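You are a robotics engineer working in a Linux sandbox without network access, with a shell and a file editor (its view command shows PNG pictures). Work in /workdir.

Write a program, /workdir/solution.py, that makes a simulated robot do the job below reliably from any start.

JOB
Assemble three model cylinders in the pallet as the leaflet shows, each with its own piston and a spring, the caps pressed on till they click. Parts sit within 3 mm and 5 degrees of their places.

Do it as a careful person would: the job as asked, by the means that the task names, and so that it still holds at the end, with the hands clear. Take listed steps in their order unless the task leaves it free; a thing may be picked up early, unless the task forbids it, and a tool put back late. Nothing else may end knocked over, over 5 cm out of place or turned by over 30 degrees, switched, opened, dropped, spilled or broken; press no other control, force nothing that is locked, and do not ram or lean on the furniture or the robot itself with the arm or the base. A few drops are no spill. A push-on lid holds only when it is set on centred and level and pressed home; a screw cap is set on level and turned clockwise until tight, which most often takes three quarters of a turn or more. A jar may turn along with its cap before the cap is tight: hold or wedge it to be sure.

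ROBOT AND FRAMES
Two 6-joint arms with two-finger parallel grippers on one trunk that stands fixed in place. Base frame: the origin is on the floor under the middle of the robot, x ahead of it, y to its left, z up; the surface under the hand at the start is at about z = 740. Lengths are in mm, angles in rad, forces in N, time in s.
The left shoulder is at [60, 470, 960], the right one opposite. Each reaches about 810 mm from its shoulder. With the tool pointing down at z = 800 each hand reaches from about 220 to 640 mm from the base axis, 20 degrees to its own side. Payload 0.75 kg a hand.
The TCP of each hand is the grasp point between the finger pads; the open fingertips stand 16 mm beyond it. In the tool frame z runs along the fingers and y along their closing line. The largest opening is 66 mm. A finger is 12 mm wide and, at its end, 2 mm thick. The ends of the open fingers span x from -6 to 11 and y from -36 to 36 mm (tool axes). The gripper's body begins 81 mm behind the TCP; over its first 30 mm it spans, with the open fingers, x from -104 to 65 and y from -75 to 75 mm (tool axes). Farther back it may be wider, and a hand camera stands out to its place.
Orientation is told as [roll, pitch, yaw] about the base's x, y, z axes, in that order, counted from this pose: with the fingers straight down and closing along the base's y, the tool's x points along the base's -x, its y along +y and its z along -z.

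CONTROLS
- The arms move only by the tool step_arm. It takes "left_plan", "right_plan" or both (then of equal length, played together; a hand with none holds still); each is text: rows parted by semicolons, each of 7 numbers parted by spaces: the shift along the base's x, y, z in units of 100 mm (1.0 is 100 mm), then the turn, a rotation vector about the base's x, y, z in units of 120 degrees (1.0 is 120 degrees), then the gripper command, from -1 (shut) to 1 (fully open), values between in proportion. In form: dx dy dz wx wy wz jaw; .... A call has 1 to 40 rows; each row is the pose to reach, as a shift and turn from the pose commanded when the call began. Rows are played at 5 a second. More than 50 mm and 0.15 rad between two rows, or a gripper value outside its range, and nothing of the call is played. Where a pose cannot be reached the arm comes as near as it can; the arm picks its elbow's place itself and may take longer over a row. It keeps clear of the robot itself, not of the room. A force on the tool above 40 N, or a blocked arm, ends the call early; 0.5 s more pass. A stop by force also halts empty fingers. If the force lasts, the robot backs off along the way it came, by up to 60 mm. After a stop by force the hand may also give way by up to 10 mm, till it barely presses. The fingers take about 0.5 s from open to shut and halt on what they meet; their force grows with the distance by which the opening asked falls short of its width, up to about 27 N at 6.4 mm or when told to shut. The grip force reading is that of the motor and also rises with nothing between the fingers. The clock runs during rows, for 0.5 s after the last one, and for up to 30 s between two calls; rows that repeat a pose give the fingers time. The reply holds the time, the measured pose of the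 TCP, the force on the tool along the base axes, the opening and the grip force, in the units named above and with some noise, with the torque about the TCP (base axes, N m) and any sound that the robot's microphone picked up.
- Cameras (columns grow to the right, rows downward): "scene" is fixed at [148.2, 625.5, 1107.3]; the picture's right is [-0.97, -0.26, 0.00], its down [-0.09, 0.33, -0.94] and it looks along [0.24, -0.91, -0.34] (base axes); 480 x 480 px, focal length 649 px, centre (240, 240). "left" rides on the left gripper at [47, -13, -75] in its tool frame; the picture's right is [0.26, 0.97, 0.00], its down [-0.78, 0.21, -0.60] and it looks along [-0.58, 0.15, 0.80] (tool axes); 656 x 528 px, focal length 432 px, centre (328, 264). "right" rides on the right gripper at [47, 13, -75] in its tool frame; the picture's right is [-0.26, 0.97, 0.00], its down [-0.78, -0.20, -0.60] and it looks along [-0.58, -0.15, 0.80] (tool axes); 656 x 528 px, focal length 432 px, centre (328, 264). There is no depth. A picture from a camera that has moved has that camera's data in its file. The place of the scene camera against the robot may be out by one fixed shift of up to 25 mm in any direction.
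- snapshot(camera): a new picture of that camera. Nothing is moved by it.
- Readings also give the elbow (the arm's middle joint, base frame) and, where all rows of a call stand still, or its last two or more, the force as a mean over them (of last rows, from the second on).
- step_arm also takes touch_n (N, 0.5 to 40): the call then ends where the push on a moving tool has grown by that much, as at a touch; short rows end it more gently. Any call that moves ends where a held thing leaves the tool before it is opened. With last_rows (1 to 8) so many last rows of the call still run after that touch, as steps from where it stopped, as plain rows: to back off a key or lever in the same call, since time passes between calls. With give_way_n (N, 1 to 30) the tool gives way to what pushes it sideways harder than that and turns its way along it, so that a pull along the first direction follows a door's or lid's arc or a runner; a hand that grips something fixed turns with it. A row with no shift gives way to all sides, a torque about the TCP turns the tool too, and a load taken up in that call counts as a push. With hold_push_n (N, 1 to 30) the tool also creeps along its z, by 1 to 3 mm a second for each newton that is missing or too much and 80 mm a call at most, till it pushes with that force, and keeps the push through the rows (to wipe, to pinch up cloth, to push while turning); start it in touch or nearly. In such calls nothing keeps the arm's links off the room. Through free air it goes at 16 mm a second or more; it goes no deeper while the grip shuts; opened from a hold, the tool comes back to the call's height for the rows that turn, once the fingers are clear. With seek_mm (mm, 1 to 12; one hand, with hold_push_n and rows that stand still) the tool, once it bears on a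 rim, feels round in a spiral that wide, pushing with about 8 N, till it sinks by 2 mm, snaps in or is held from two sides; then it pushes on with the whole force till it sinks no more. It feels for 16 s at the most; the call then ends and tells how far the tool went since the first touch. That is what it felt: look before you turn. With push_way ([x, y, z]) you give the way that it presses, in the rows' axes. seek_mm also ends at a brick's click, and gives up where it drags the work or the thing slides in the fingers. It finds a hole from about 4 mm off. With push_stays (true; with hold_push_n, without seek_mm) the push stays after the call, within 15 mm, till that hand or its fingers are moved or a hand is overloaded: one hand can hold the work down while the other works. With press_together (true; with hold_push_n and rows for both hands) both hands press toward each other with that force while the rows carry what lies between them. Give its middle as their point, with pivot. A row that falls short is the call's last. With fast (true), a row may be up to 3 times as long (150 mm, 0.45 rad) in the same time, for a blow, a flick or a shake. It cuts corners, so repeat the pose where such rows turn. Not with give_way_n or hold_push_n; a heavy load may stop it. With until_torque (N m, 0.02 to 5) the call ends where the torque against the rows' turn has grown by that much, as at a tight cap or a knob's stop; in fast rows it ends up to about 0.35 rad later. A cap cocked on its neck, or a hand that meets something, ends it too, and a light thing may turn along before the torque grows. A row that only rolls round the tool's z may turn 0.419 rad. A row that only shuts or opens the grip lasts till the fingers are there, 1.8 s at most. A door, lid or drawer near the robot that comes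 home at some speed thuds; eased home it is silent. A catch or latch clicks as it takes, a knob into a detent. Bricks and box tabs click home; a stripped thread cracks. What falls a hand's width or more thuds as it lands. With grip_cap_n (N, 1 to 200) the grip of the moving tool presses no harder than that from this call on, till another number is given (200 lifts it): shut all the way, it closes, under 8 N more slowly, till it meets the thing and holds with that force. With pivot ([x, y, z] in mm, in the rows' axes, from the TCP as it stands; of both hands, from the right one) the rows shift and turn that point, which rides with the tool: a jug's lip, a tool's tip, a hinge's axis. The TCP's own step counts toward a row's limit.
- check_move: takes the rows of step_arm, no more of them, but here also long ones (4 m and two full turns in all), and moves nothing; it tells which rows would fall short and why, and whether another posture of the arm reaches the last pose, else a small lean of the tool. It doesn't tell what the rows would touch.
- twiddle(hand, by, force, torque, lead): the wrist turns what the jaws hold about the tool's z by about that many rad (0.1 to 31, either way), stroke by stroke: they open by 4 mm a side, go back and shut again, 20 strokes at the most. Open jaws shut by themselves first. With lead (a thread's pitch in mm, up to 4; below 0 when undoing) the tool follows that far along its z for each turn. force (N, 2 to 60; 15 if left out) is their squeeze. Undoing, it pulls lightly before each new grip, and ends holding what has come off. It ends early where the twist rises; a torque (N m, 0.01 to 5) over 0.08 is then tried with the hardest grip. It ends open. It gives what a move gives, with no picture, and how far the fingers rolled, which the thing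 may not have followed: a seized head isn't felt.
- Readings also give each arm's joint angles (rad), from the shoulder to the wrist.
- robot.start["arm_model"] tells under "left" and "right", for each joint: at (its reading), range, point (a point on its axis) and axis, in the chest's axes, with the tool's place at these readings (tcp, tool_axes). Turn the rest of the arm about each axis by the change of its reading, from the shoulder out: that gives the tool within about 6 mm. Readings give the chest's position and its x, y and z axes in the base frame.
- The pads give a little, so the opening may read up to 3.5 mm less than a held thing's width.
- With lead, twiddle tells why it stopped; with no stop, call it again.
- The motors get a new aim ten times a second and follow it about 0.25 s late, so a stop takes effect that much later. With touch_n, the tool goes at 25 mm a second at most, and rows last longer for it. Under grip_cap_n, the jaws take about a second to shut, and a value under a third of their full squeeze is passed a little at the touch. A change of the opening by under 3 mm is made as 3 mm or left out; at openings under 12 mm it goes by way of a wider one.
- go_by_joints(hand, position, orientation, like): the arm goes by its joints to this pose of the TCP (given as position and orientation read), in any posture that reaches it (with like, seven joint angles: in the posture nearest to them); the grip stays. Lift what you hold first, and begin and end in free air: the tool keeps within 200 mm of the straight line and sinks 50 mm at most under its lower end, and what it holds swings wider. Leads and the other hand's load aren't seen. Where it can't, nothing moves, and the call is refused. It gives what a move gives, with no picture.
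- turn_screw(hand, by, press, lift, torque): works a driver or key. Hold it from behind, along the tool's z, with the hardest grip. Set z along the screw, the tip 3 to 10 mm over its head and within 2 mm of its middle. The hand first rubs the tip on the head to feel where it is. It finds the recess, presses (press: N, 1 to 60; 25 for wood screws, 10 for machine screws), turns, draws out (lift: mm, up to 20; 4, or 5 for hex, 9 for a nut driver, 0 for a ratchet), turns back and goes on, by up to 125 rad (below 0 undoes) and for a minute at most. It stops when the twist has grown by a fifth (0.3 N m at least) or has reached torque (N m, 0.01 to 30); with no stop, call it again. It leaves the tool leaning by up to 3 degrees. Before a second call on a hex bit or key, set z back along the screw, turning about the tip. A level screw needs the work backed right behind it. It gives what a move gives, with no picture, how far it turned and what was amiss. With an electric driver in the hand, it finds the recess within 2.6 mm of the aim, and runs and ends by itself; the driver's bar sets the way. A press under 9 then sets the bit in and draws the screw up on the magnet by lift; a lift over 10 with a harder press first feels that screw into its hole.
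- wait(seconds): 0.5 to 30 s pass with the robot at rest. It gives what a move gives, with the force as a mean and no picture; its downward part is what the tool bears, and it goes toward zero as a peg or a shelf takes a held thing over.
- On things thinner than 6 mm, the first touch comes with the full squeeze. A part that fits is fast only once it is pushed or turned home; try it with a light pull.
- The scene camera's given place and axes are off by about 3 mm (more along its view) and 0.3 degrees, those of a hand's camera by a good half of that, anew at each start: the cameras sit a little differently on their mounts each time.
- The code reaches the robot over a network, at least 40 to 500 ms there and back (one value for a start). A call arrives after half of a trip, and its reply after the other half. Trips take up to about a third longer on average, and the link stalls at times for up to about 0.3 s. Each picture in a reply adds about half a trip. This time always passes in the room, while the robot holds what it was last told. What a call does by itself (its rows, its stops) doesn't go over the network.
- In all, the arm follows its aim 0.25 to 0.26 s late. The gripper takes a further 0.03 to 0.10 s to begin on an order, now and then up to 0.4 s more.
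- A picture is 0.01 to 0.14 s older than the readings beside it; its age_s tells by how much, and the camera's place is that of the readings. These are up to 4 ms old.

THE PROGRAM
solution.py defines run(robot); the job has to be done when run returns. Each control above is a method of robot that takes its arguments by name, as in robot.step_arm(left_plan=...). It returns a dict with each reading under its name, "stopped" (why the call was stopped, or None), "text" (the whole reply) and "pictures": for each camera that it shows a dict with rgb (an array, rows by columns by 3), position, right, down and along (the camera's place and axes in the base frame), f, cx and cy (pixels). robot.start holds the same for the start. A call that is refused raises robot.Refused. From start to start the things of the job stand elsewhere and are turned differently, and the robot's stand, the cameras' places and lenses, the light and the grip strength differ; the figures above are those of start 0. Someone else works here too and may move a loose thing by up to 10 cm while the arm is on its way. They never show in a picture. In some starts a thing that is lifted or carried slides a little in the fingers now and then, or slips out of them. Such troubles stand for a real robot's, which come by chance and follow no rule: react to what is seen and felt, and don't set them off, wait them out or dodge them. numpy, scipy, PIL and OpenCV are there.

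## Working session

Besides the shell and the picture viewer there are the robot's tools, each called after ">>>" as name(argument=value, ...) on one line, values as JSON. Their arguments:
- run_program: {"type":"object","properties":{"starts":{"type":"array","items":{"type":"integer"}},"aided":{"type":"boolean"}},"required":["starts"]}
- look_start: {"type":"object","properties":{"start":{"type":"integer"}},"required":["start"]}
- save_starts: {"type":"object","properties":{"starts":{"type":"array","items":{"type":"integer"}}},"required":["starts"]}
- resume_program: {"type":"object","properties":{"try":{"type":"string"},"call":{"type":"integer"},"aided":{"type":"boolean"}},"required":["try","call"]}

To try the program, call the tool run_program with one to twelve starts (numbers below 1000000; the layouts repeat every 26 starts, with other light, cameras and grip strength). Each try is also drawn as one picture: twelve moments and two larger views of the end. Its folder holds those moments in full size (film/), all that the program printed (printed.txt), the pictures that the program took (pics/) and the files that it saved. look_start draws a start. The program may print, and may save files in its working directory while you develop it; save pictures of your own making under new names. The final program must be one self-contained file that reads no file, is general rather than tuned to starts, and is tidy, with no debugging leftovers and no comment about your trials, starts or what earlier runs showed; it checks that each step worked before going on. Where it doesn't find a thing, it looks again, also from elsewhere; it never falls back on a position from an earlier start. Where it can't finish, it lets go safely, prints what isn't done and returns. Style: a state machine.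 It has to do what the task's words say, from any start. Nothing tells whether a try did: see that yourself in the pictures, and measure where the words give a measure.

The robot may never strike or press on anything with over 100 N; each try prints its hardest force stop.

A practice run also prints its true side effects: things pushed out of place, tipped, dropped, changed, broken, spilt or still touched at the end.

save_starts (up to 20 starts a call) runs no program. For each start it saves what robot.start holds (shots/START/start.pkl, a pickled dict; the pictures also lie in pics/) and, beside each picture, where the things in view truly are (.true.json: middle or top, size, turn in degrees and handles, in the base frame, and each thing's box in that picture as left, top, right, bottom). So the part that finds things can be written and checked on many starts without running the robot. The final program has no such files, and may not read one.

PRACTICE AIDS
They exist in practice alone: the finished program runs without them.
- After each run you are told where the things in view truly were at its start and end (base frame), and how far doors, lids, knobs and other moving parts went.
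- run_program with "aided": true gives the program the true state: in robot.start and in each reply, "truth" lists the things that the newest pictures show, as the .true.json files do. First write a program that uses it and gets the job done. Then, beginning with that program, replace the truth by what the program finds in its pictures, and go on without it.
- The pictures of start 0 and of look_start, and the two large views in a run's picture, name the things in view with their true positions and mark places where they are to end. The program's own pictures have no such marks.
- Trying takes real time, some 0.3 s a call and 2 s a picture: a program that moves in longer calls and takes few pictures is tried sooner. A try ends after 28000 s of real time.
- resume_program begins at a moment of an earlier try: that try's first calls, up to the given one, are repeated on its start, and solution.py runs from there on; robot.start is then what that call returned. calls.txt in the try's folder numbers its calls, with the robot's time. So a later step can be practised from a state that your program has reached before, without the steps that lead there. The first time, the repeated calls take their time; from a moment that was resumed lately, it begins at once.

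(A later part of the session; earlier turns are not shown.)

```bash
cd /workdir; sed -n 520,700p src/e_job.py; cat src/d_bench.py
```

```text
        else:
            return self.probe
        off = level_distance(part.place(), self.seat(0))
        if part.shape.kind != "cap":
            if off < 3.5 and self.height() < max(how.home + 2.5, how.release + 3):
                self.done.append(part)
                return self.choose
        elif self.height() < how.home + 1.6 and (arm.clicks > self.clicks or self.presses > 1):
            self.done.append(part)
            return self.choose
        elif off < 1.5 and slant(part.pose()) < 5:
            return self.press
        self.setback("it would not sit in its place")
        bench.put(part, part.pose(), HELD)
        return self.plan

    def probe(self):
        """Looks whether the part lies askew on its place."""
        part, mouth = self.part, self.seat(handling(self.part).mouth)
        self.setback("it would not sit in its place")
        part.forget()
        for swing in (0.0, 0.7):
            arm, picture, _ = self.inspect([self.arm], mouth, 150, swing)
            if picture and self.bench.find_fallen(picture, arm, part, mouth, 10, mouth[2] - 1, 0.4):
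                return self.plan
        return self.hunt

    def press(self):
        """Presses the cap home with the fingertips, harder and harder till it clicks."""
        part, arm, bench = self.part, self.arm, self.bench
        self.presses += 1
        if self.presses > 4:
            raise Unfinished("it would not click")

        def top(height):
            return self.seat(height + part.shape.height)
        for lean in np.radians([8, 12, 16, 20, 24, 28]):
            pose = pointing(TOE, top(CAP_ON_SPRING), arm.bearing(top(0)), lean)
            if arm.reaches(pose, 0.45):
                break
        arm.opening = 16.0
        self.go_over(arm, raised(pose, 8))
        arm.settle(raised(pose, 6))
        bench.look(arm)
        arm.ease(frame(top(CAP_ON_SPRING - 1.5) - pose[:3, :3] @ TOE, pose[:3, :3]))
        bench.put(part, frame(self.seat(handling(part).home + 1)), PERCHED, self.hosts[part])
        for force in range(8, 39, 4):
            arm.push(force)
            if arm.clicks > self.clicks or arm.force > 33:
                break
        for share in (0.4, -0.1):
            arm.push(share * force)
        self.draw_back()
        return self.verify

    # ------------------------------------------------------------ states: mishaps and the end

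    def recover(self):
        """After a stopped move or a slip: rises, and goes on from how things now are."""
        part, arm = self.part, self.arm
        arm.grip(arm.opening)
        if part is not None and part.held() and not self.holds():
            if level_distance(part.place(), self.seat(0)) < 20:
                self.seat_part()
            else:
                part.forget()
        if arm.goal[2, 3] < CARRY + 40:
            arm.travel(raised(arm.goal, 25), stride=10)
        if part is None:
            return self.finish if self.failed else self.survey
        if part in self.failed:
            return self.give_up
        if part in self.done:
            return self.choose
        self.setback("the hand was stopped again and again")
        if part.held():
            return self.set_down if self.takers else self.bring
        arm.grip(WIDE)
        return self.verify if part.holder is not None else self.plan

    def give_up(self):
        """Leaves the part safely on the table, and goes on with the other cylinders."""
        if self.part is None:
            return self.finish
        if not self.part.held():
            return self.choose
        self.takers = [self.arm]
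        return self.set_down

    def finish(self):
        for arm in self.arms.values():
            arm.opening = WIDE
            self.park(arm)
        return self.report

    def report(self):
        for part in self.hosts:
            if part not in self.done:
                reason = self.failed.get(part) or self.failed.get(None) or "an earlier step is not done"
                print("Not done: the %s is not fitted (%s)." % (part.name, reason))
        if len(self.done) == len(self.hosts):
            print("All three cylinders are assembled.")


def run(robot):
    Job(robot).run()


# ---------------------------------------------------------------- finding and following things

CREEP = np.array([0.2, 0.2, 0.15, 0.015, 0.015, 0.0])    # of a held part, from look to look
ASKEW = np.array([2.0, 2.0, 2.0, 0.08, 0.08, 0.0])       # doubt about a part that was upset
STANDING = np.array([30, 30, 0.1, 0.001, 0.001, 0.0])
LYING = np.array([10, 10, 0.5, 0.02, 0.02, 0.2])
LEANING = np.array([10, 10, 2.0, 0.2, 0.2, 0.2])
UNTURNED = np.zeros((1, 3))
COLOURS = ("red", "black", "silver")
HAND = np.array([[x, y, z] for x in np.linspace(-104, 65, 9) for y in np.linspace(-75, 75, 7) for z in (-81, -111)]
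                + [[x, y, -200] for x in (-45, 45) for y in (-45, 45)])


def finger_points(opening):
    """Corners of the fingers' sections, in the tool frame."""
    return np.array([[x, sign * (opening / 2 + out), 15.9 - back]
                     for back in (0, 4, 8, 13, 20, 30, 42) for sign in (1, -1)
                     for x in (-2.5 - 0.36 * back, 3.5, 9.5 + 0.2 * back)
                     for out in (0.1 * back, 2.5 + 0.42 * back)])


class Bench(World):
    """The things of the job, and the ways to find them in a picture."""

    def __init__(self):
        super().__init__()
        self.trays = {colour: self.add(colour + " tray", Tray(colour)) for colour in ("blue", "green")}
        self.pallet = self.add("pallet", Pallet())
        self.bodies, self.pistons, self.springs, self.caps = [], [], [], []
        for colour in COLOURS:
            narrow = colour == "black"
            self.bodies.append(self.add(colour + " body", body(colour, 8.2 if narrow else 10.2)))
            self.pistons.append(self.add("piston of the %s cylinder" % colour,
                                         piston("silver", 7.9) if narrow else piston("black", 9.9)))
            self.springs.append(self.add("spring of the %s cylinder" % colour, Spring()))
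            self.caps.append(self.add("cap of the %s cylinder" % colour, cap()))
        self.stock = {"blue": self.bodies + self.pistons, "green": self.caps + self.springs}
        self.fixtures = [*self.trays.values(), self.pallet]
        self.pockets, self.centre = {}, None

    def others(self, thing):
        return [other for other in self.known() if other is not thing]

    def ground(self, points):
        """The height of the table, tray or pallet at these places."""
        heights = [thing.shape.top(carry_back(thing.pose(), points))
                   for thing in self.fixtures if thing.local is not None]
        return TABLE + np.max([np.zeros(len(points)), *heights], axis=0)

    def vacant(self, points, thing, margin):
        """Which of these places lie at least margin from the other parts."""
        free = np.ones(len(points), bool)
        for other in self.others(thing):
            if isinstance(other.shape, Round) and not other.held():
                apart = np.linalg.norm(points[:, :2] - other.place()[:2], axis=1)
                free &= apart > other.shape.radius + margin
        return free

    def surroundings(self, points):
        """The distance from the robot's stand, and from where the leaflet and other things may be."""
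        x, y, z = (points - self.centre).T
        return min(np.maximum(points[:, 0] - 195, z - 125).min(),
                   np.maximum(65 + 0.57 * z - 0.82 * x, np.abs(y) - 250).min(),
                   np.max([z - 90, 385 - np.abs(y), -x], axis=0).min())

    def room(self, tool, opening, skipped):
        """The hand's least distance from the table and from all things but some."""
        fingers, hand = carry(tool, finger_points(opening)), carry(tool, HAND)
        low = hand[hand[:, 2] < TABLE + 65]
        points, spare = np.r_[fingers, low], np.r_[np.zeros(len(fingers)), np.full(len(low), 7)]
        return min([fingers[:, 2].min() - TABLE + 4, hand[:, 2].min() - TABLE - 7, self.surroundings(hand)]
                   + [(thing.shape.distance(carry_back(thing.pose(), points)) - spare).min()
                      for thing in self.known() if thing not in skipped])

    def free_spots(self, part):
        """Places on the table and in the trays where the part can be stood."""
        spots = self.centre - [70, 0, 0] + grid(340, 10)
        spots = spots[(spots[:, 0] > max(290, self.centre[0] - 200)) & (spots[:, 0] < self.centre[0] + 40)]
        spots[:, 2] = self.ground(spots)
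        spots = spots[self.vacant(spots, part, part.shape.radius + 25)]
        for fixture in self.fixtures:
            spots = spots[fixture.shape.distance(carry_back(fixture.pose(), spots - 20 * UP)) > part.shape.radius + 12]
        return spots

    def refine(self, picture, camera, thing, pose, reach):
        """The best level shift of a pose, up to reach, and its score."""
        pixel, others = np.linalg.norm(pose[:3, 3] - camera[:3, 3]) / picture.f, self.others(thing)
        if reach > 12 * pixel:
            shifts, reach = grid(reach, 2.5 * pixel), 4.5 * pixel
            pose = self.match(picture, camera, thing.shape, pose, shifts, UNTURNED, 2.5, others)[0]
        return self.match(picture, camera, thing.shape, pose, grid(reach, pixel), UNTURNED, 1.0, others)

    def candidates(self, picture, camera, thing, centre, reach, stances, floor=None):
        """Rough poses of a thing round a centre, and their scores, the likeliest first."""
        shape, found = thing.shape, []
        small = isinstance(shape, Round)
        tile, turns = 40 if small else 120, np.outer(shape.yaws, UP)
        for middle in np.r_[centre[:2], floor or TABLE] + grid(reach + tile / 2, tile):
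            if self.in_view(picture, camera, shape, frame(middle)) < 0.25:
                continue
            step = (2.5 if small else 4.0) * np.linalg.norm(middle - camera[:3, 3]) / picture.f
            spots = middle + grid(tile / 2 + step, step)
            if small and floor is None:
                spots[:, 2] = self.ground(spots)
                pixels = picture.project(camera, spots + shape.middle)[0]
                spots = spots[self.vacant(spots, thing, 2.0)
                              & picture.outlined(pixels, shape.colour, 6 * shape.radius / step)]
            for stance in stances if len(spots) else ():
                found.append(self.match(picture, camera, shape, stance, spots, turns, 2.5 if small else 3.5))
        return sorted(found, key=lambda candidate: -candidate[1])

    def find_part(self, picture, arm, part, centre, reach):
        """Looks for a part that stands upright."""
        camera = arm.camera()
        found = [self.refine(picture, camera, part, pose, 2.5)
                 for pose, _ in self.candidates(picture, camera, part, centre, reach, part.shape.stances)[:4]]
        pose, score = max(found, key=lambda candidate: candidate[1], default=(None, 0))
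        if score > FOUND:
            self.put(part, pose, STANDING)
            self.fit(picture, arm, {part: pose})

    def lay(self, picture, arm, part, pose, floor):
        """Fits a part that lies on the ground, or about on some floor, from a rough pose.

        Returns how much of the picture's edges it then explains, and how well it fits.
        """
        shape, camera = part.shape, arm.camera()
        rests = floor is None and abs(slant(pose) - shape.rests).min() < 0.1
        spread = LEANING if not rests else STANDING if slant(pose) < 0.1 else LYING
        for span in (7.0, 4.0):
            if floor is None:
                middle = carry(pose, [shape.middle])
                over = pose[2, 3] + shape.lowest(pose[2, 2]) - self.ground(middle)[0]
                if spread is STANDING:
                    over = min((over - stance[2, 3] for stance in shape.stances), key=abs)
                sight = middle[0] - camera[:3, 3]
                pose = shifted(pose, -over * sight / sight[2])
            self.put(part, pose, spread)
            agreed = self.fit(picture, arm, {part: pose}, span).get(part, 0)
            pose = part.pose()
        quality = self.refine(picture, camera, part, pose, 0.1)[1] * np.sqrt(agreed)
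        quality *= 1.0 if rests or floor else 0.8
        curve = self.outline(picture, camera, shape, pose, self.others(part), 3.0)
        free = picture.pick(picture.free, picture.project(camera, carry(pose, curve[:, :3]))[0])
        return (quality - 0.2) * (np.abs(curve[:, 6]) @ free), quality

    def find_fallen(self, picture, arm, part, centre, reach, floor=None, least=0.28):
        """Looks for a part that may lie in any way, but not where it was twice sought in vain."""
        camera, before, tried = arm.camera(), self.remember(), []
        if floor is None:
            picture = picture.cover([picture.project(camera, carry(other.pose(), hull))[0]
                                     for other in self.others(part) for hull in other.shape.hulls
                                     if self.in_view(picture, camera, other.shape, other.pose()) > 0])
        most, best = 0.0, before
        for pose, _ in self.candidates(picture, camera, part, centre, reach, part.shape.tumbles, floor)[:250]:
            middle = carry(pose, part.shape.middle)
            near = [other for other in tried if np.linalg.norm(other[:3, 3] - pose[:3, 3]) < 25]
            if (len(tried) < 36 and len(near) < 18 and self.surroundings(middle[None]) > -15
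                    and sum(level_distance(middle, place) < 10 for place in part.refuted) < 2
                    and all(np.linalg.norm((other - pose)[:3, 2:] * [20, 1]) > 5 for other in near)):
                tried.append(pose)
                evidence, quality = self.lay(picture, arm, part, pose, floor)
                if evidence > most and quality > least:
                    most, best = evidence, self.remember()
                self.restore(before)
        self.restore(best)
        return best is not before

    def find_fixture(self, picture, arm, thing, centre, reach):
        """Looks for a tray or the pallet, and keeps it only if its outline then fits."""
        found = self.candidates(picture, arm.camera(), thing, centre, reach, thing.shape.stances)
        if not found or found[0][1] < 0.12:
            return False
        pose, before = found[0][0], self.remember()
        self.put(thing, shifted(pose, (TABLE - pose[2, 3]) * UP), RESTING)
        if self.fit(picture, arm, {thing: pose}, 12.0).get(thing, 0) > 0.45:
            return True
        self.restore(before)
        return False

    def follow(self, picture, arm, thing):
        """The thing's rough pose in the picture, or None. It may have been nudged a little."""
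        camera, least = arm.camera(), SEEN if isinstance(thing.shape, Round) else 0.6 * SEEN
        doubt = min(2.5 * self.doubt(thing, arm)[:2].max() + 0.5, 20)
        pose, score = self.refine(picture, camera, thing, thing.pose(), doubt)
        if thing.holder is None and score < 0.6:
            nudge, better = self.refine(picture, camera, thing, thing.pose(), doubt + 6)
            if better > max(1.3 * score, least + 0.1):
                self.loosen(thing, RESTING * np.linalg.norm(nudge[:3, 3] - thing.place()) / 30)
                return nudge
        return pose if score > least else None

    def look(self, arm):
        """Takes a picture and fits the known things to it. Returns it and the things seen."""
        picture = arm.snapshot()
        for thing in self.known():
            self.loosen(thing, CREEP if thing.held() else RESTING / 300)
        camera, guesses = arm.camera(), {}
        for thing in self.known():
            if (thing.held() and thing.holder is not arm
                    or self.in_view(picture, camera, thing.shape, thing.pose()) < 0.25):
                continue
            pose = self.follow(picture, arm, thing)
            if pose is not None:
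                guesses[thing] = pose
        agreed = self.fit(picture, arm, guesses, 5.0)
        return picture, {thing for thing in agreed if agreed[thing] > 0.35}

    def reconsider(self, picture, arm, part, shifts, turns):
        """Moves a part to a clearly better fit among some shifts and turns. Returns its score."""
        camera, before = arm.camera(), self.remember()
        present = self.refine(picture, camera, part, part.pose(), 0.6)[1]
        rough = self.match(picture, camera, part.shape, part.pose(), shifts, turns, 2.5, self.others(part))[0]
        self.put(part, rough, ASKEW, part.holder)
        self.fit(picture, arm, {part: rough}, 7.0)
        score = self.refine(picture, camera, part, part.pose(), 0.6)[1]
        if score > max(1.2 * present, FOUND):
            return score
        self.restore(before)
        return present

    def take_stock(self, picture, arm, seen, centre, reach, parts):
        """Looks anew for the fixtures and the loose parts that are not where they were."""
        def missed(thing, share):
            return (thing.local is not None and thing not in seen
                    and self.in_view(picture, arm.camera(), thing.shape, thing.pose()) > share)
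        for fixture in self.fixtures:
            if missed(fixture, 0.5):
                self.find_fixture(picture, arm, fixture, fixture.place(), 110)
        for part in parts:
            if missed(part, 0.9):
                part.forget()
        for part in parts:
            if part.local is None:
                self.find_part(picture, arm, part, centre, reach)

    def read_marks(self, picture, arm):
        """Tells the pockets apart by the colours of the marks before them."""
        shape, colours = self.pallet.shape, []
        for y in shape.pockets:
            patch = np.array([[shape.mark_x + a, y + b, shape.base] for a in (-1.5, 0, 1.5) for b in range(-10, 11, 2)])
            pixels = picture.project(arm.camera(), carry(self.pallet.pose(), patch))[0]
            free = picture.pick(picture.free, pixels) > 0
            if free.mean() < 0.4:
                return
            colours.append(np.median(picture.pick(picture.rgb, pixels[free]), axis=0))
        colours = np.array(colours)
        redness = colours[:, 0] / (colours[:, 1:].mean(1) + 4)
        red = int(redness.argmax())
        black, silver = sorted({0, 1, 2} - {red}, key=lambda index: colours[index].sum())
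        if redness[red] > 1.15 * redness[silver] and colours[silver].sum() > 1.15 * colours[black].sum():
            self.pockets = dict(zip(COLOURS, np.array(shape.pockets)[[red, black, silver]]))
```

```bash
cd /workdir; cat src/c_arm.py; cat dev/hook.py
```

```text
# ---------------------------------------------------------------- the arms

JOINTS = [0, 1, 3, 4, 5, 6]
STIFFNESS = np.array([60, 205, 245, 15, 100, 15]) * 1000.0      # of the joints, in N mm per rad
STICKING = np.array([0.9, 1.6, 1.8, 1.8, 2.6, 2.0]) / 1000      # what a shake leaves of friction
PLAY = np.array([4, 13, -5.5, 4, 4, 5]) / 1000      # command that it takes to free a joint
WOBBLE = np.array([0.6] * 3 + [0.005] * 3)          # what no model of the arm's errors explains
METRIC = np.array([1, 1, 1, 200, 200, 200])
WIDE = 66.0


class Interrupted(Exception):
    """A move was ended early by the robot."""


def shake(first, last, waves):
    """Rows of joint offsets: waves whose height runs from first to last times PLAY."""
    rows = 6 * waves
    return np.outer(np.linspace(first, last, rows) * np.sin((np.arange(rows) + 0.5) * np.pi / 3), PLAY)


def between(first, second, part):
    return nudged(first, part * twist_between(first, second))


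def tool_axes(heading, lean):
    """The fingers close along a level line and lean out toward the heading."""
    return turn(UP * heading) @ turn([0, -lean, 0]) @ TOOL_DOWN


class Droop:
    """A Kalman filter for how far the joints rest from their command.

    Its states: five weights that bear on the joints, a rest for each joint that holds
    only nearby, and the twist by which the remembered command is off.
    """
    NEARBY = np.array([0.7, 1, 1, 1.5, 1.5, 1.5]) / 1000

    def __init__(self):
        self.values = np.r_[0.021, 0.011, -0.007, np.zeros(8)]
        self.cov = np.diag(np.r_[0.012, 0.008, [0.008] * 3, self.NEARBY, [8.0] * 3, [0.004] * 3] ** 2)
        self.last = np.zeros(6)

    @staticmethod
    def terms(pose, joints):
        wrist = (lever(-200 * pose[:3, 2]) @ joints)[2]
        loads = np.zeros((6, 5))
        loads[[1, 2], [0, 1]] = wrist[1:3] / (500, 300)
        loads[[1, 2, 4], [2, 3, 4]] = (joints[2] - wrist)[[1, 2, 4]] / 200
        return np.c_[loads, np.eye(6)]

    def at(self, pose, joints):
        return self.terms(pose, joints) @ self.values

    def lose_command(self):
        self.cov[11:, :] = self.cov[:, 11:] = 0
        self.cov[11:, 11:] = np.diag(np.square([8.0] * 3 + [0.02] * 3))

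    def learn(self, q, pose, joints, lag):
        """Takes in a command less its reading; returns the twist that mends the command."""
        kept, near = np.exp(-np.linalg.norm(q - self.last) / 0.3), slice(5, 11)
        self.last = q
        self.values[near] *= kept
        self.cov[near, :] *= kept
        self.cov[:, near] *= kept
        self.cov[near, near] += (1 - kept ** 2) * np.diag(self.NEARBY ** 2)
        matrix = np.c_[self.terms(pose, joints), np.linalg.inv(joints)]
        link = self.cov @ matrix.T
        gain = link @ np.linalg.inv(matrix @ link + np.diag(STICKING ** 2))
        change = gain @ (lag - self.at(pose, joints))
        self.values, self.cov = self.values + change[:11], self.cov - gain @ link.T
        return -change[11:]


class Arm:
    """One arm: its chain, the errors of its readings, and its moves between true poses."""

    def __init__(self, side, robot, world):
        self.side, self.robot, self.world = side, robot, world
        start = robot.start
        model = start["arm_model"][side]
        chest = frame(start["chest position"], squared(np.array(start["chest axes"]).T))
        self.home = np.array(model["at"])[JOINTS]
        self.limits = np.array(model["range"])[JOINTS]
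        self.points = carry(chest, np.array(model["point"])[JOINTS])
        self.axes = unit(np.array(model["axis"])[JOINTS] @ chest[:3, :3].T)
        self.tool = chest @ frame(model["tcp"], squared(np.array(model["tool_axes"]).T))
        self.shoulder = self.points[1]
        # Joint offsets, bending under weight, the tool's and the shoulder's seats, wobble.
        spread = np.r_[0.03, 0.015, 0.02, 0.05, 0.03, 0.04, [0.01] * 3,
                       [1.5] * 3, [0.015] * 3, [3.0] * 3, [0.005] * 3, WOBBLE]
        self.slot, self.error = world.enrol(self, spread), np.zeros(len(spread))
        self.q, self.cached, self.clicks = self.home, None, 0
        self.read(start)
        world.narrow(self.sensitivity(len(world.cov))[:3], 7.0)
        self.droop = Droop()
        self.command = frame(self.commanding(self.q)[:3, 3], TOOL_DOWN)
        self.mount = np.linalg.inv(self.chain(self.q)[0]) @ camera_pose(start["pictures"][side])
        self.mounted = False
        self.goal = self.last_look = self.pose()
        self.opening = WIDE

    def chain(self, q):
        """The tool's pose as the robot reckons it, and its twist per turn of each joint."""
        rotation, shift, axes, points = np.eye(3), np.zeros(3), [], []
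        for axis, point, angle in zip(self.axes, self.points, q - self.home):
            axes.append(rotation @ axis)
            points.append(rotation @ point + shift)
            rotation = rotation @ turn(axis * angle)
            shift = points[-1] - rotation @ point
        pose = frame(shift, rotation) @ self.tool
        return pose, np.c_[np.cross(axes, pose[:3, 3] - points), axes].T

    def truly(self, q):
        """The tool's true pose at these readings, and its twist per unit of each error."""
        pose, joints = self.chain(q + self.error[:6])
        pitching = joints[:, [1, 2, 4]]
        rest = np.hstack([pitching * pitching[2] / 400, both(pose[:3, :3]),
                          lever(pose[:3, 3] - self.shoulder), np.eye(6)])
        return nudged(pose, rest @ self.error[6:]), np.hstack([joints, rest])

    def solve(self, pose, q, model):
        """Joint readings that come nearest to the pose."""
        for _ in range(25):
            now, matrix = model(q)
            miss, matrix = twist_between(now, pose) * METRIC, matrix[:, :6] * METRIC[:, None]
            step = np.linalg.solve(matrix.T @ matrix + 4 * np.eye(6), matrix.T @ miss)
            size = np.abs(step).max()
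            q = q + step * min(1.0, 0.4 / (size + 1e-9))
            q[2] = max(q[2], 0.1)
            if size < 2e-5:
                break
        return q

    def reaches(self, pose, bend=0.55):
        """Whether the arm gets there with its elbow and wrist bent by at least so much."""
        if np.linalg.norm(carry(pose, [0, 0, -200]) - self.shoulder) > 620:
            return False
        q = self.solve(pose, self.home, self.truly)
        miss = twist_between(self.truly(q)[0], pose) * METRIC
        return bool(np.abs(miss).max() < 0.5 and q[2] > bend and q[4] > 0.8 * bend - 0.1
                    and (q > self.limits[:, 0] + 0.1).all() and (q < self.limits[:, 1] - 0.1).all())

    def detour(self, first, last):
        """A pose to pass on a wide turn, so that the wrist goes round the way that it can."""
        if np.linalg.norm(turn_between(first, last)) < 2.0:
            return []
        halfway = (self.q + self.solve(last, self.home, self.truly)) / 2
        return [frame((first + last)[:3, 3] / 2, self.truly(halfway)[0][:3, :3])]

    def bearing(self, place):
        return np.arctan2(place[1] - self.shoulder[1], place[0] - self.shoulder[0])

    def correct(self, change):
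        self.error, self.cached = self.error + change, None

    def state(self):
        if self.cached is None:
            self.cached = self.truly(self.q)
        return self.cached

    def pose(self):
        return self.state()[0]

    def camera(self):
        return self.pose() @ self.mount

    def sensitivity(self, size):
        matrix = np.zeros((6, size))
        matrix[:, self.slot] = self.state()[1]
        return matrix

    def read(self, reply):
        self.force = float(np.linalg.norm(reply[self.side + "_force"]))
        self.clicks += any(word in str(reply.get("heard")) for word in ("snap", "click"))
        axes = Rotation.from_euler("xyz", reply[self.side + "_orientation"]).as_matrix() @ TOOL_DOWN
        angles = np.array(reply[self.side + "_joint angles"])[JOINTS]
        self.q = self.solve(frame(reply[self.side + "_position"], axes), angles, self.chain)
        self.gap, self.cached = reply[self.side + "_finger_gap"], None

    def snapshot(self):
        shot = self.robot.snapshot(camera=self.side)["pictures"][self.side]
        moved = np.linalg.norm(twist_between(self.last_look, self.pose()) * METRIC)
        self.world.fade(self, self.slot[-6:], self.error[-6:], WOBBLE, 0.97 * np.exp(-moved / 90))
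        self.last_look = self.pose()
        picture = Picture(shot)
        if not self.mounted and self.opening == WIDE:
            mount = picture.fit_mount(self.mount, self.gap)
            if mount is not None:
                self.mount, self.mounted = mount, True
        picture.hide_fingers(self.mount, self.gap)
        return picture

    def commanding(self, q):
        """The command under which the joints rest at these readings."""
        return self.chain(q + self.droop.at(*self.chain(q)))[0]

    def take_bearings(self):
        """Starts afresh from where the arm is, when it has not done as it was told."""
        self.command, self.goal = self.commanding(self.q), self.pose()
        self.droop.lose_command()

    def play(self, path):
        """Commands a list of joint readings, row by row."""
        self.send([self.commanding(q) for q in path])

    def send(self, commands):
        poses = [self.command]
        for last in commands:
            first = poses[-1]
            twist = twist_between(first, last)
            count = int(max(np.linalg.norm(twist[:3]) / 45, np.linalg.norm(twist[3:]) / 0.14)) + 1
            poses += [between(first, last, k / count) for k in range(1, count + 1)]
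        scale, jaw = np.array([100] * 3 + [np.radians(120)] * 3), 2 * self.opening / WIDE - 1
        for first in range(1, len(poses), 40):
            batch = poses[first:first + 40]
            rows = [np.r_[twist_between(self.command, pose) / scale, jaw] for pose in batch]
            plan = "; ".join(" ".join("%.6f" % value for value in row) for row in rows)
            try:
                reply = self.robot.step_arm(**{self.side + "_plan": plan})
            except self.robot.Refused as refusal:
                self.goal = self.pose()
                raise Interrupted(refusal) from refusal
            self.read(reply)
            self.command = batch[-1]
            if reply["stopped"]:
                self.take_bearings()
                raise Interrupted(reply["stopped"])

    def joints_along(self, poses):
        path = [self.q]
        for pose in poses:
            path.append(self.solve(pose, path[-1], self.truly))
        return np.array(path[1:])

    def travel(self, *stops, stride=28.0):
        """Goes through the poses along straight lines, with a lead for the joints' friction."""
        poses = [self.goal]
        for stop in stops:
            first = poses[-1]
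            count = int(1.5 * np.linalg.norm(twist_between(first, stop) * METRIC) / stride) + 2
            parts = np.arange(1, count + 1) / count
            poses += [between(first, stop, part * part * (3 - 2 * part)) for part in parts]
        path = self.joints_along(poses)
        lead = 0.85 * np.abs(PLAY) * np.clip(np.diff(path, axis=0) / 0.0006, -1, 1)
        self.goal = stops[-1]
        self.play([*(path[1:] + lead), path[-1] + lead[-1], path[-1]])
        if np.linalg.norm(twist_between(self.goal, self.pose()) * METRIC) > 30:
            self.take_bearings()

    def settle(self, pose, swing=1.7):
        """Comes to rest on a nearby pose in free air, and learns how the command is off."""
        q = self.joints_along([pose])[0]
        self.goal = pose
        self.play([*(q + shake(swing, 0.3, 5)), q])
        lag = self.solve(self.command, self.q, self.chain) - self.q
        self.command = nudged(self.command, self.droop.learn(self.q, *self.chain(self.q), lag))

    def ease(self, pose, swing=1.15):
        """Goes slowly to a nearby pose, shaking just enough to keep the joints free."""
        waves = int(np.clip(np.linalg.norm(twist_between(self.goal, pose)[:3]) / 5, 2, 4))
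        offsets = np.r_[shake(swing, swing, waves), shake(swing, 0.4, 2), np.zeros((1, 6))]
        parts = np.minimum(np.arange(1, len(offsets) + 1) / (6 * waves), 1)
        path = self.joints_along([between(self.goal, pose, part) for part in parts])
        self.goal = pose
        self.play(path + offsets)

    def grip(self, opening):
        """Opens or shuts the fingers where the hand is."""
        self.opening = float(np.clip(opening, 0, WIDE))
        self.send([self.command] * 4)

    def push(self, force):
        """Bears down with the fingertips, by the joints' torques alone, so nothing slides."""
        pose, joints = self.chain(self.q)
        torque = -force * (lever(pose[:3, :3] @ TOE) @ joints)[2]
        first, last = self.command, self.commanding(self.q + torque / STIFFNESS)
        self.send([between(first, last, part) for part in (0.2, 0.4, 0.6, 0.8, 1, 1, 1)])
        self.goal = self.pose()


# ================================================================ development hook
import pickle, time, traceback, os
np.set_printoptions(suppress=True, precision=2, linewidth=220)
LOG, LOOKS, SAVES = [], [], {}
OUT = open('log.txt', 'w')
def say(*a): print(*a, file=OUT, flush=True)
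def shout(*a): say(*a); print(*a)
class Spy:
    def __init__(s, robot):
        s.r = robot; s.start = robot.start; s.Refused = robot.Refused; LOG.append(('start', {}, dict(robot.start))); s.t = 0; s.truth = None
    def __getattr__(s, n):
        def f(**k):
            r = getattr(s.r, n)(**k); r = dict(r)
            if 'pictures' in r and r['pictures']:
                keep = dict(r, pictures={c: {a: b for a, b in p.items() if a != 'rgb'} for c, p in r['pictures'].items()})
            else: keep = r
            LOG.append((n, k, keep)); s.t = r.get('t', s.t)
            if r.get('stopped') or r.get('heard'): (say if r.get('heard') == 'snap' and not r.get('stopped') else shout)('   !! #%d' % (len(LOG) - 1), r.get('stopped'), r.get('heard'))
            return r
        return f
def hooked(robot, body):
    spy = Spy(robot); job = Job(spy); scores = {}
    refine, fit, look, play, ease, push, recon, setback = Bench.refine, World.fit, Bench.look, Arm.play, Arm.ease, Arm.push, Bench.reconsider, Job.setback
    rec = []
    def refine2(s, picture, camera, thing, pose, reach):
        r = refine(s, picture, camera, thing, pose, reach); scores[thing.name] = r[1]; rec.append(r[1]); return r
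    agreed = {}
    def record(s, arm):
        LOOKS.append(dict(i=max(i for i, c in enumerate(LOG) if c[0] == 'snapshot'), side=arm.side, cam=arm.camera(), mount=arm.mount, gap=arm.gap, tool=arm.pose(), error=arm.error.copy(), state=job.now, part=job.part and job.part.name,
                          poses={t.name: t.pose() for t in s.known()}, held=[t.name for t in s.known() if t.held()], scores=dict(scores), agreed=dict(agreed)))
    def fit2(s, picture, arm, guesses, span=4.0):
        r = fit(s, picture, arm, guesses, span); agreed.update({t.name: v for t, v in r.items()}); record(s, arm)
        return r
    def where():
        p = job.part
        return ' off' + str((p.place() - job.seat(0)).round(1)) + ' sl%.1f' % slant(p.pose()) if p.holder is not None and not job.takers else ''
    def look2(s, arm):
        scores.clear(); agreed.clear(); before = job.part is not None and job.part.local is not None and job.part.local.copy()
        r = look(s, arm); p = job.part; txt = ''
        if p is not None and p.local is not None:
            h = job.hosts[p]
            txt = 'part s%.2f a%.2f host s%.2f a%.2f' % (scores.get(p.name, -1), agreed.get(p.name, -1), scores.get(h.name, -1), agreed.get(h.name, -1))
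            d = twist_between(before, p.local); txt += ' d' + str(np.r_[d[:3], np.degrees(d[3:5])].round(1)) + where()
        say('   look #%d %s n%d gap %.1f %s' % (len(LOG) - 1, arm.side[0], len(r[1]), arm.gap, txt))
        return r
    def recon2(s, picture, arm, part, shifts, turns):
        before = part.local.copy(); rec.clear(); r = recon(s, picture, arm, part, shifts, turns); d = twist_between(before, part.local); scores[part.name] = r; record(s, arm)
        if np.abs(d).max() > 1e-9: shout('   MOVED #%d %s %s %.2f->%.2f d%s%s' % (len(LOG) - 1, job.now, part.name, rec[0], rec[1], np.r_[d[:3], np.degrees(d[3:5])].round(1), where()))
        else: say('   same %.2f %.2f' % (rec[0], rec[1]))
        return r
    def play2(s, path, **k):
        q0 = s.q
        try: play(s, path, **k)
        finally: LOG[-1][2].update(q0=q0, q=s.q, cmd=s.command, side=s.side, last=path[-1], peak=path[-2] if len(path) > 1 else None, goal=s.goal, pose=s.pose(), kind=traceback.extract_stack()[-2].name)
    def ease2(s, *a):
        ease(s, *a)
        say('   ease #%d err' % (len(LOG) - 1), (s.pose()[:3, 3] - s.goal[:3, 3]).round(1), 'F%.0f' % s.force, where() if job.part.held() else '')
    travel = Arm.travel
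    def travel2(s, *a, **k):
        travel(s, *a, **k)
        if k.get('stride') == 1.2: say('   glide #%d err' % (len(LOG) - 1), (s.pose()[:3, 3] - s.goal[:3, 3]).round(1), 'F%.0f' % s.force, where() if job.part.held() else '')
    Arm.travel = travel2
    fallen = Bench.find_fallen
    def fallen2(s, picture, arm, part, *a, **k):
        t0 = time.process_time(); n = len(LOOKS); r = fallen(s, picture, arm, part, *a, **k); del LOOKS[n:]; record(s, arm)
        T = [(t['centre'], t['tilt']) for t in LOG[LOOKS[-1]['i']][2].get('truth', []) if part.shape.kind in t['name'] and (t['tilt'] > 3 or r and level_distance(np.array(t['centre']), part.middle()) < 20)]
        shout('   FALLEN #%d %s %.0fs' % (len(LOG) - 1, job.now, time.process_time() - t0), r and (part.middle().round().tolist(), round(slant(part.pose()))), T)
        return r
    Bench.find_fallen = fallen2
    down = Job.setting_down
    def down2(s):
        t0 = time.process_time(); r = down(s); p = r @ s.part.local
        say('   down %.1fs lam %.0f tool %.0f head %.0f tilt %.0f at' % (time.process_time() - t0, np.degrees(lean_in(s.part.local)), 180 - slant(r), np.degrees(np.arctan2(-r[0, 1], r[1, 1])), slant(p)), p[:3, 3].round(), 'low %.0f' % (p[2, 3] + s.part.shape.lowest(p[2, 2]))); return r
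    Job.setting_down = down2
    def push2(s, force):
        push(s, force); say('   push #%d %.0f F%.1f toe' % (len(LOG) - 1, force, s.force), (carry(s.pose(), TOE) - job.seat(0)).round(1))
    def setback2(s, reason):
        if reason != 'it is out of reach': shout('   SETBACK #%d %s %s: %s' % (len(LOG) - 1, job.now, job.part.name, reason))
        setback(s, reason)
    Bench.refine, World.fit, Bench.look, Arm.play, Arm.ease, Arm.push, Bench.reconsider, Job.setback = refine2, fit2, look2, play2, ease2, push2, recon2, setback2
    job.now = None
    for name in STATES:
        def wrap(name, f):
            def g(*a):
                job.now = name
                say('%s #%d t=%.0f %s' % (name, len(LOG) - 1, spy.t, (job.part.name if job.part else '') if name == 'plan' else
                      '%s lean %.0f open %.0f aside %s sl%.0f' % (job.arm.side, np.degrees(job.lean), job.opening, job.takers and len(job.takers), slant(job.part.pose())) if name == 'approach' else ''))
                if name in ('choose', 'plan', 'hunt', 'recover'): SAVES[len(LOG) - 1] = freeze(job)
                return f(*a)
            return g
        if hasattr(job, name): setattr(job, name, wrap(name, getattr(job, name)))
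    try: body(job, spy)
    except Exception: shout(traceback.format_exc())
    finally:
        say(';'.join('%s %s' % (t.name, t.place().round(1)) for t in job.bench.known())); print('calls %d t %.0f cpu %.0f' % (len(LOG), spy.t, time.process_time()))
        pickle.dump(LOG, open('log.pkl', 'wb')); pickle.dump(LOOKS, open('looks.pkl', 'wb')); pickle.dump(SAVES, open('saves.pkl', 'wb'))
def freeze(job):
    b = job.bench; import copy
    return copy.deepcopy(dict(cov=b.cov, pockets=b.pockets, centre=b.centre, done=[p.name for p in job.done], part=job.part and job.part.name, arm=job.arm.side, state=job.now,
                things={t.name: (t.local, t.holder and (t.holder.side if t.held() else t.holder.name), t.last_place) for t in b.things},
                arms={s: {k: vars(v) if k == 'droop' else v for k, v in vars(a).items() if k not in ('robot', 'world')} for s, a in job.arms.items()}))
def thaw(job, S):
    b = job.bench; b.cov = S['cov']; b.pockets = S['pockets']; b.centre = S.get('centre', S['things']['pallet'][0][:3, 3].copy()); N = {t.name: t for t in b.things}; N.update(job.arms)
    job.done = [N[n] for n in S['done']]; job.part = N.get(S['part']); job.arm = N[S['arm']]
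    for n, (l, h, last) in S['things'].items(): N[n].local, N[n].holder, N[n].last_place = l, h and N[h], last
    for s, v in S['arms'].items(): v = dict(v); vars(job.arms[s].droop).update(v.pop('droop')); vars(job.arms[s]).update(v)
STATES = 'survey find_pallet choose hunt examine probe plan approach pick lift bring put_aside set_down align insert release verify press recover give_up finish'.split()
def run(robot):
    hooked(robot, lambda job, spy: job.run())
```

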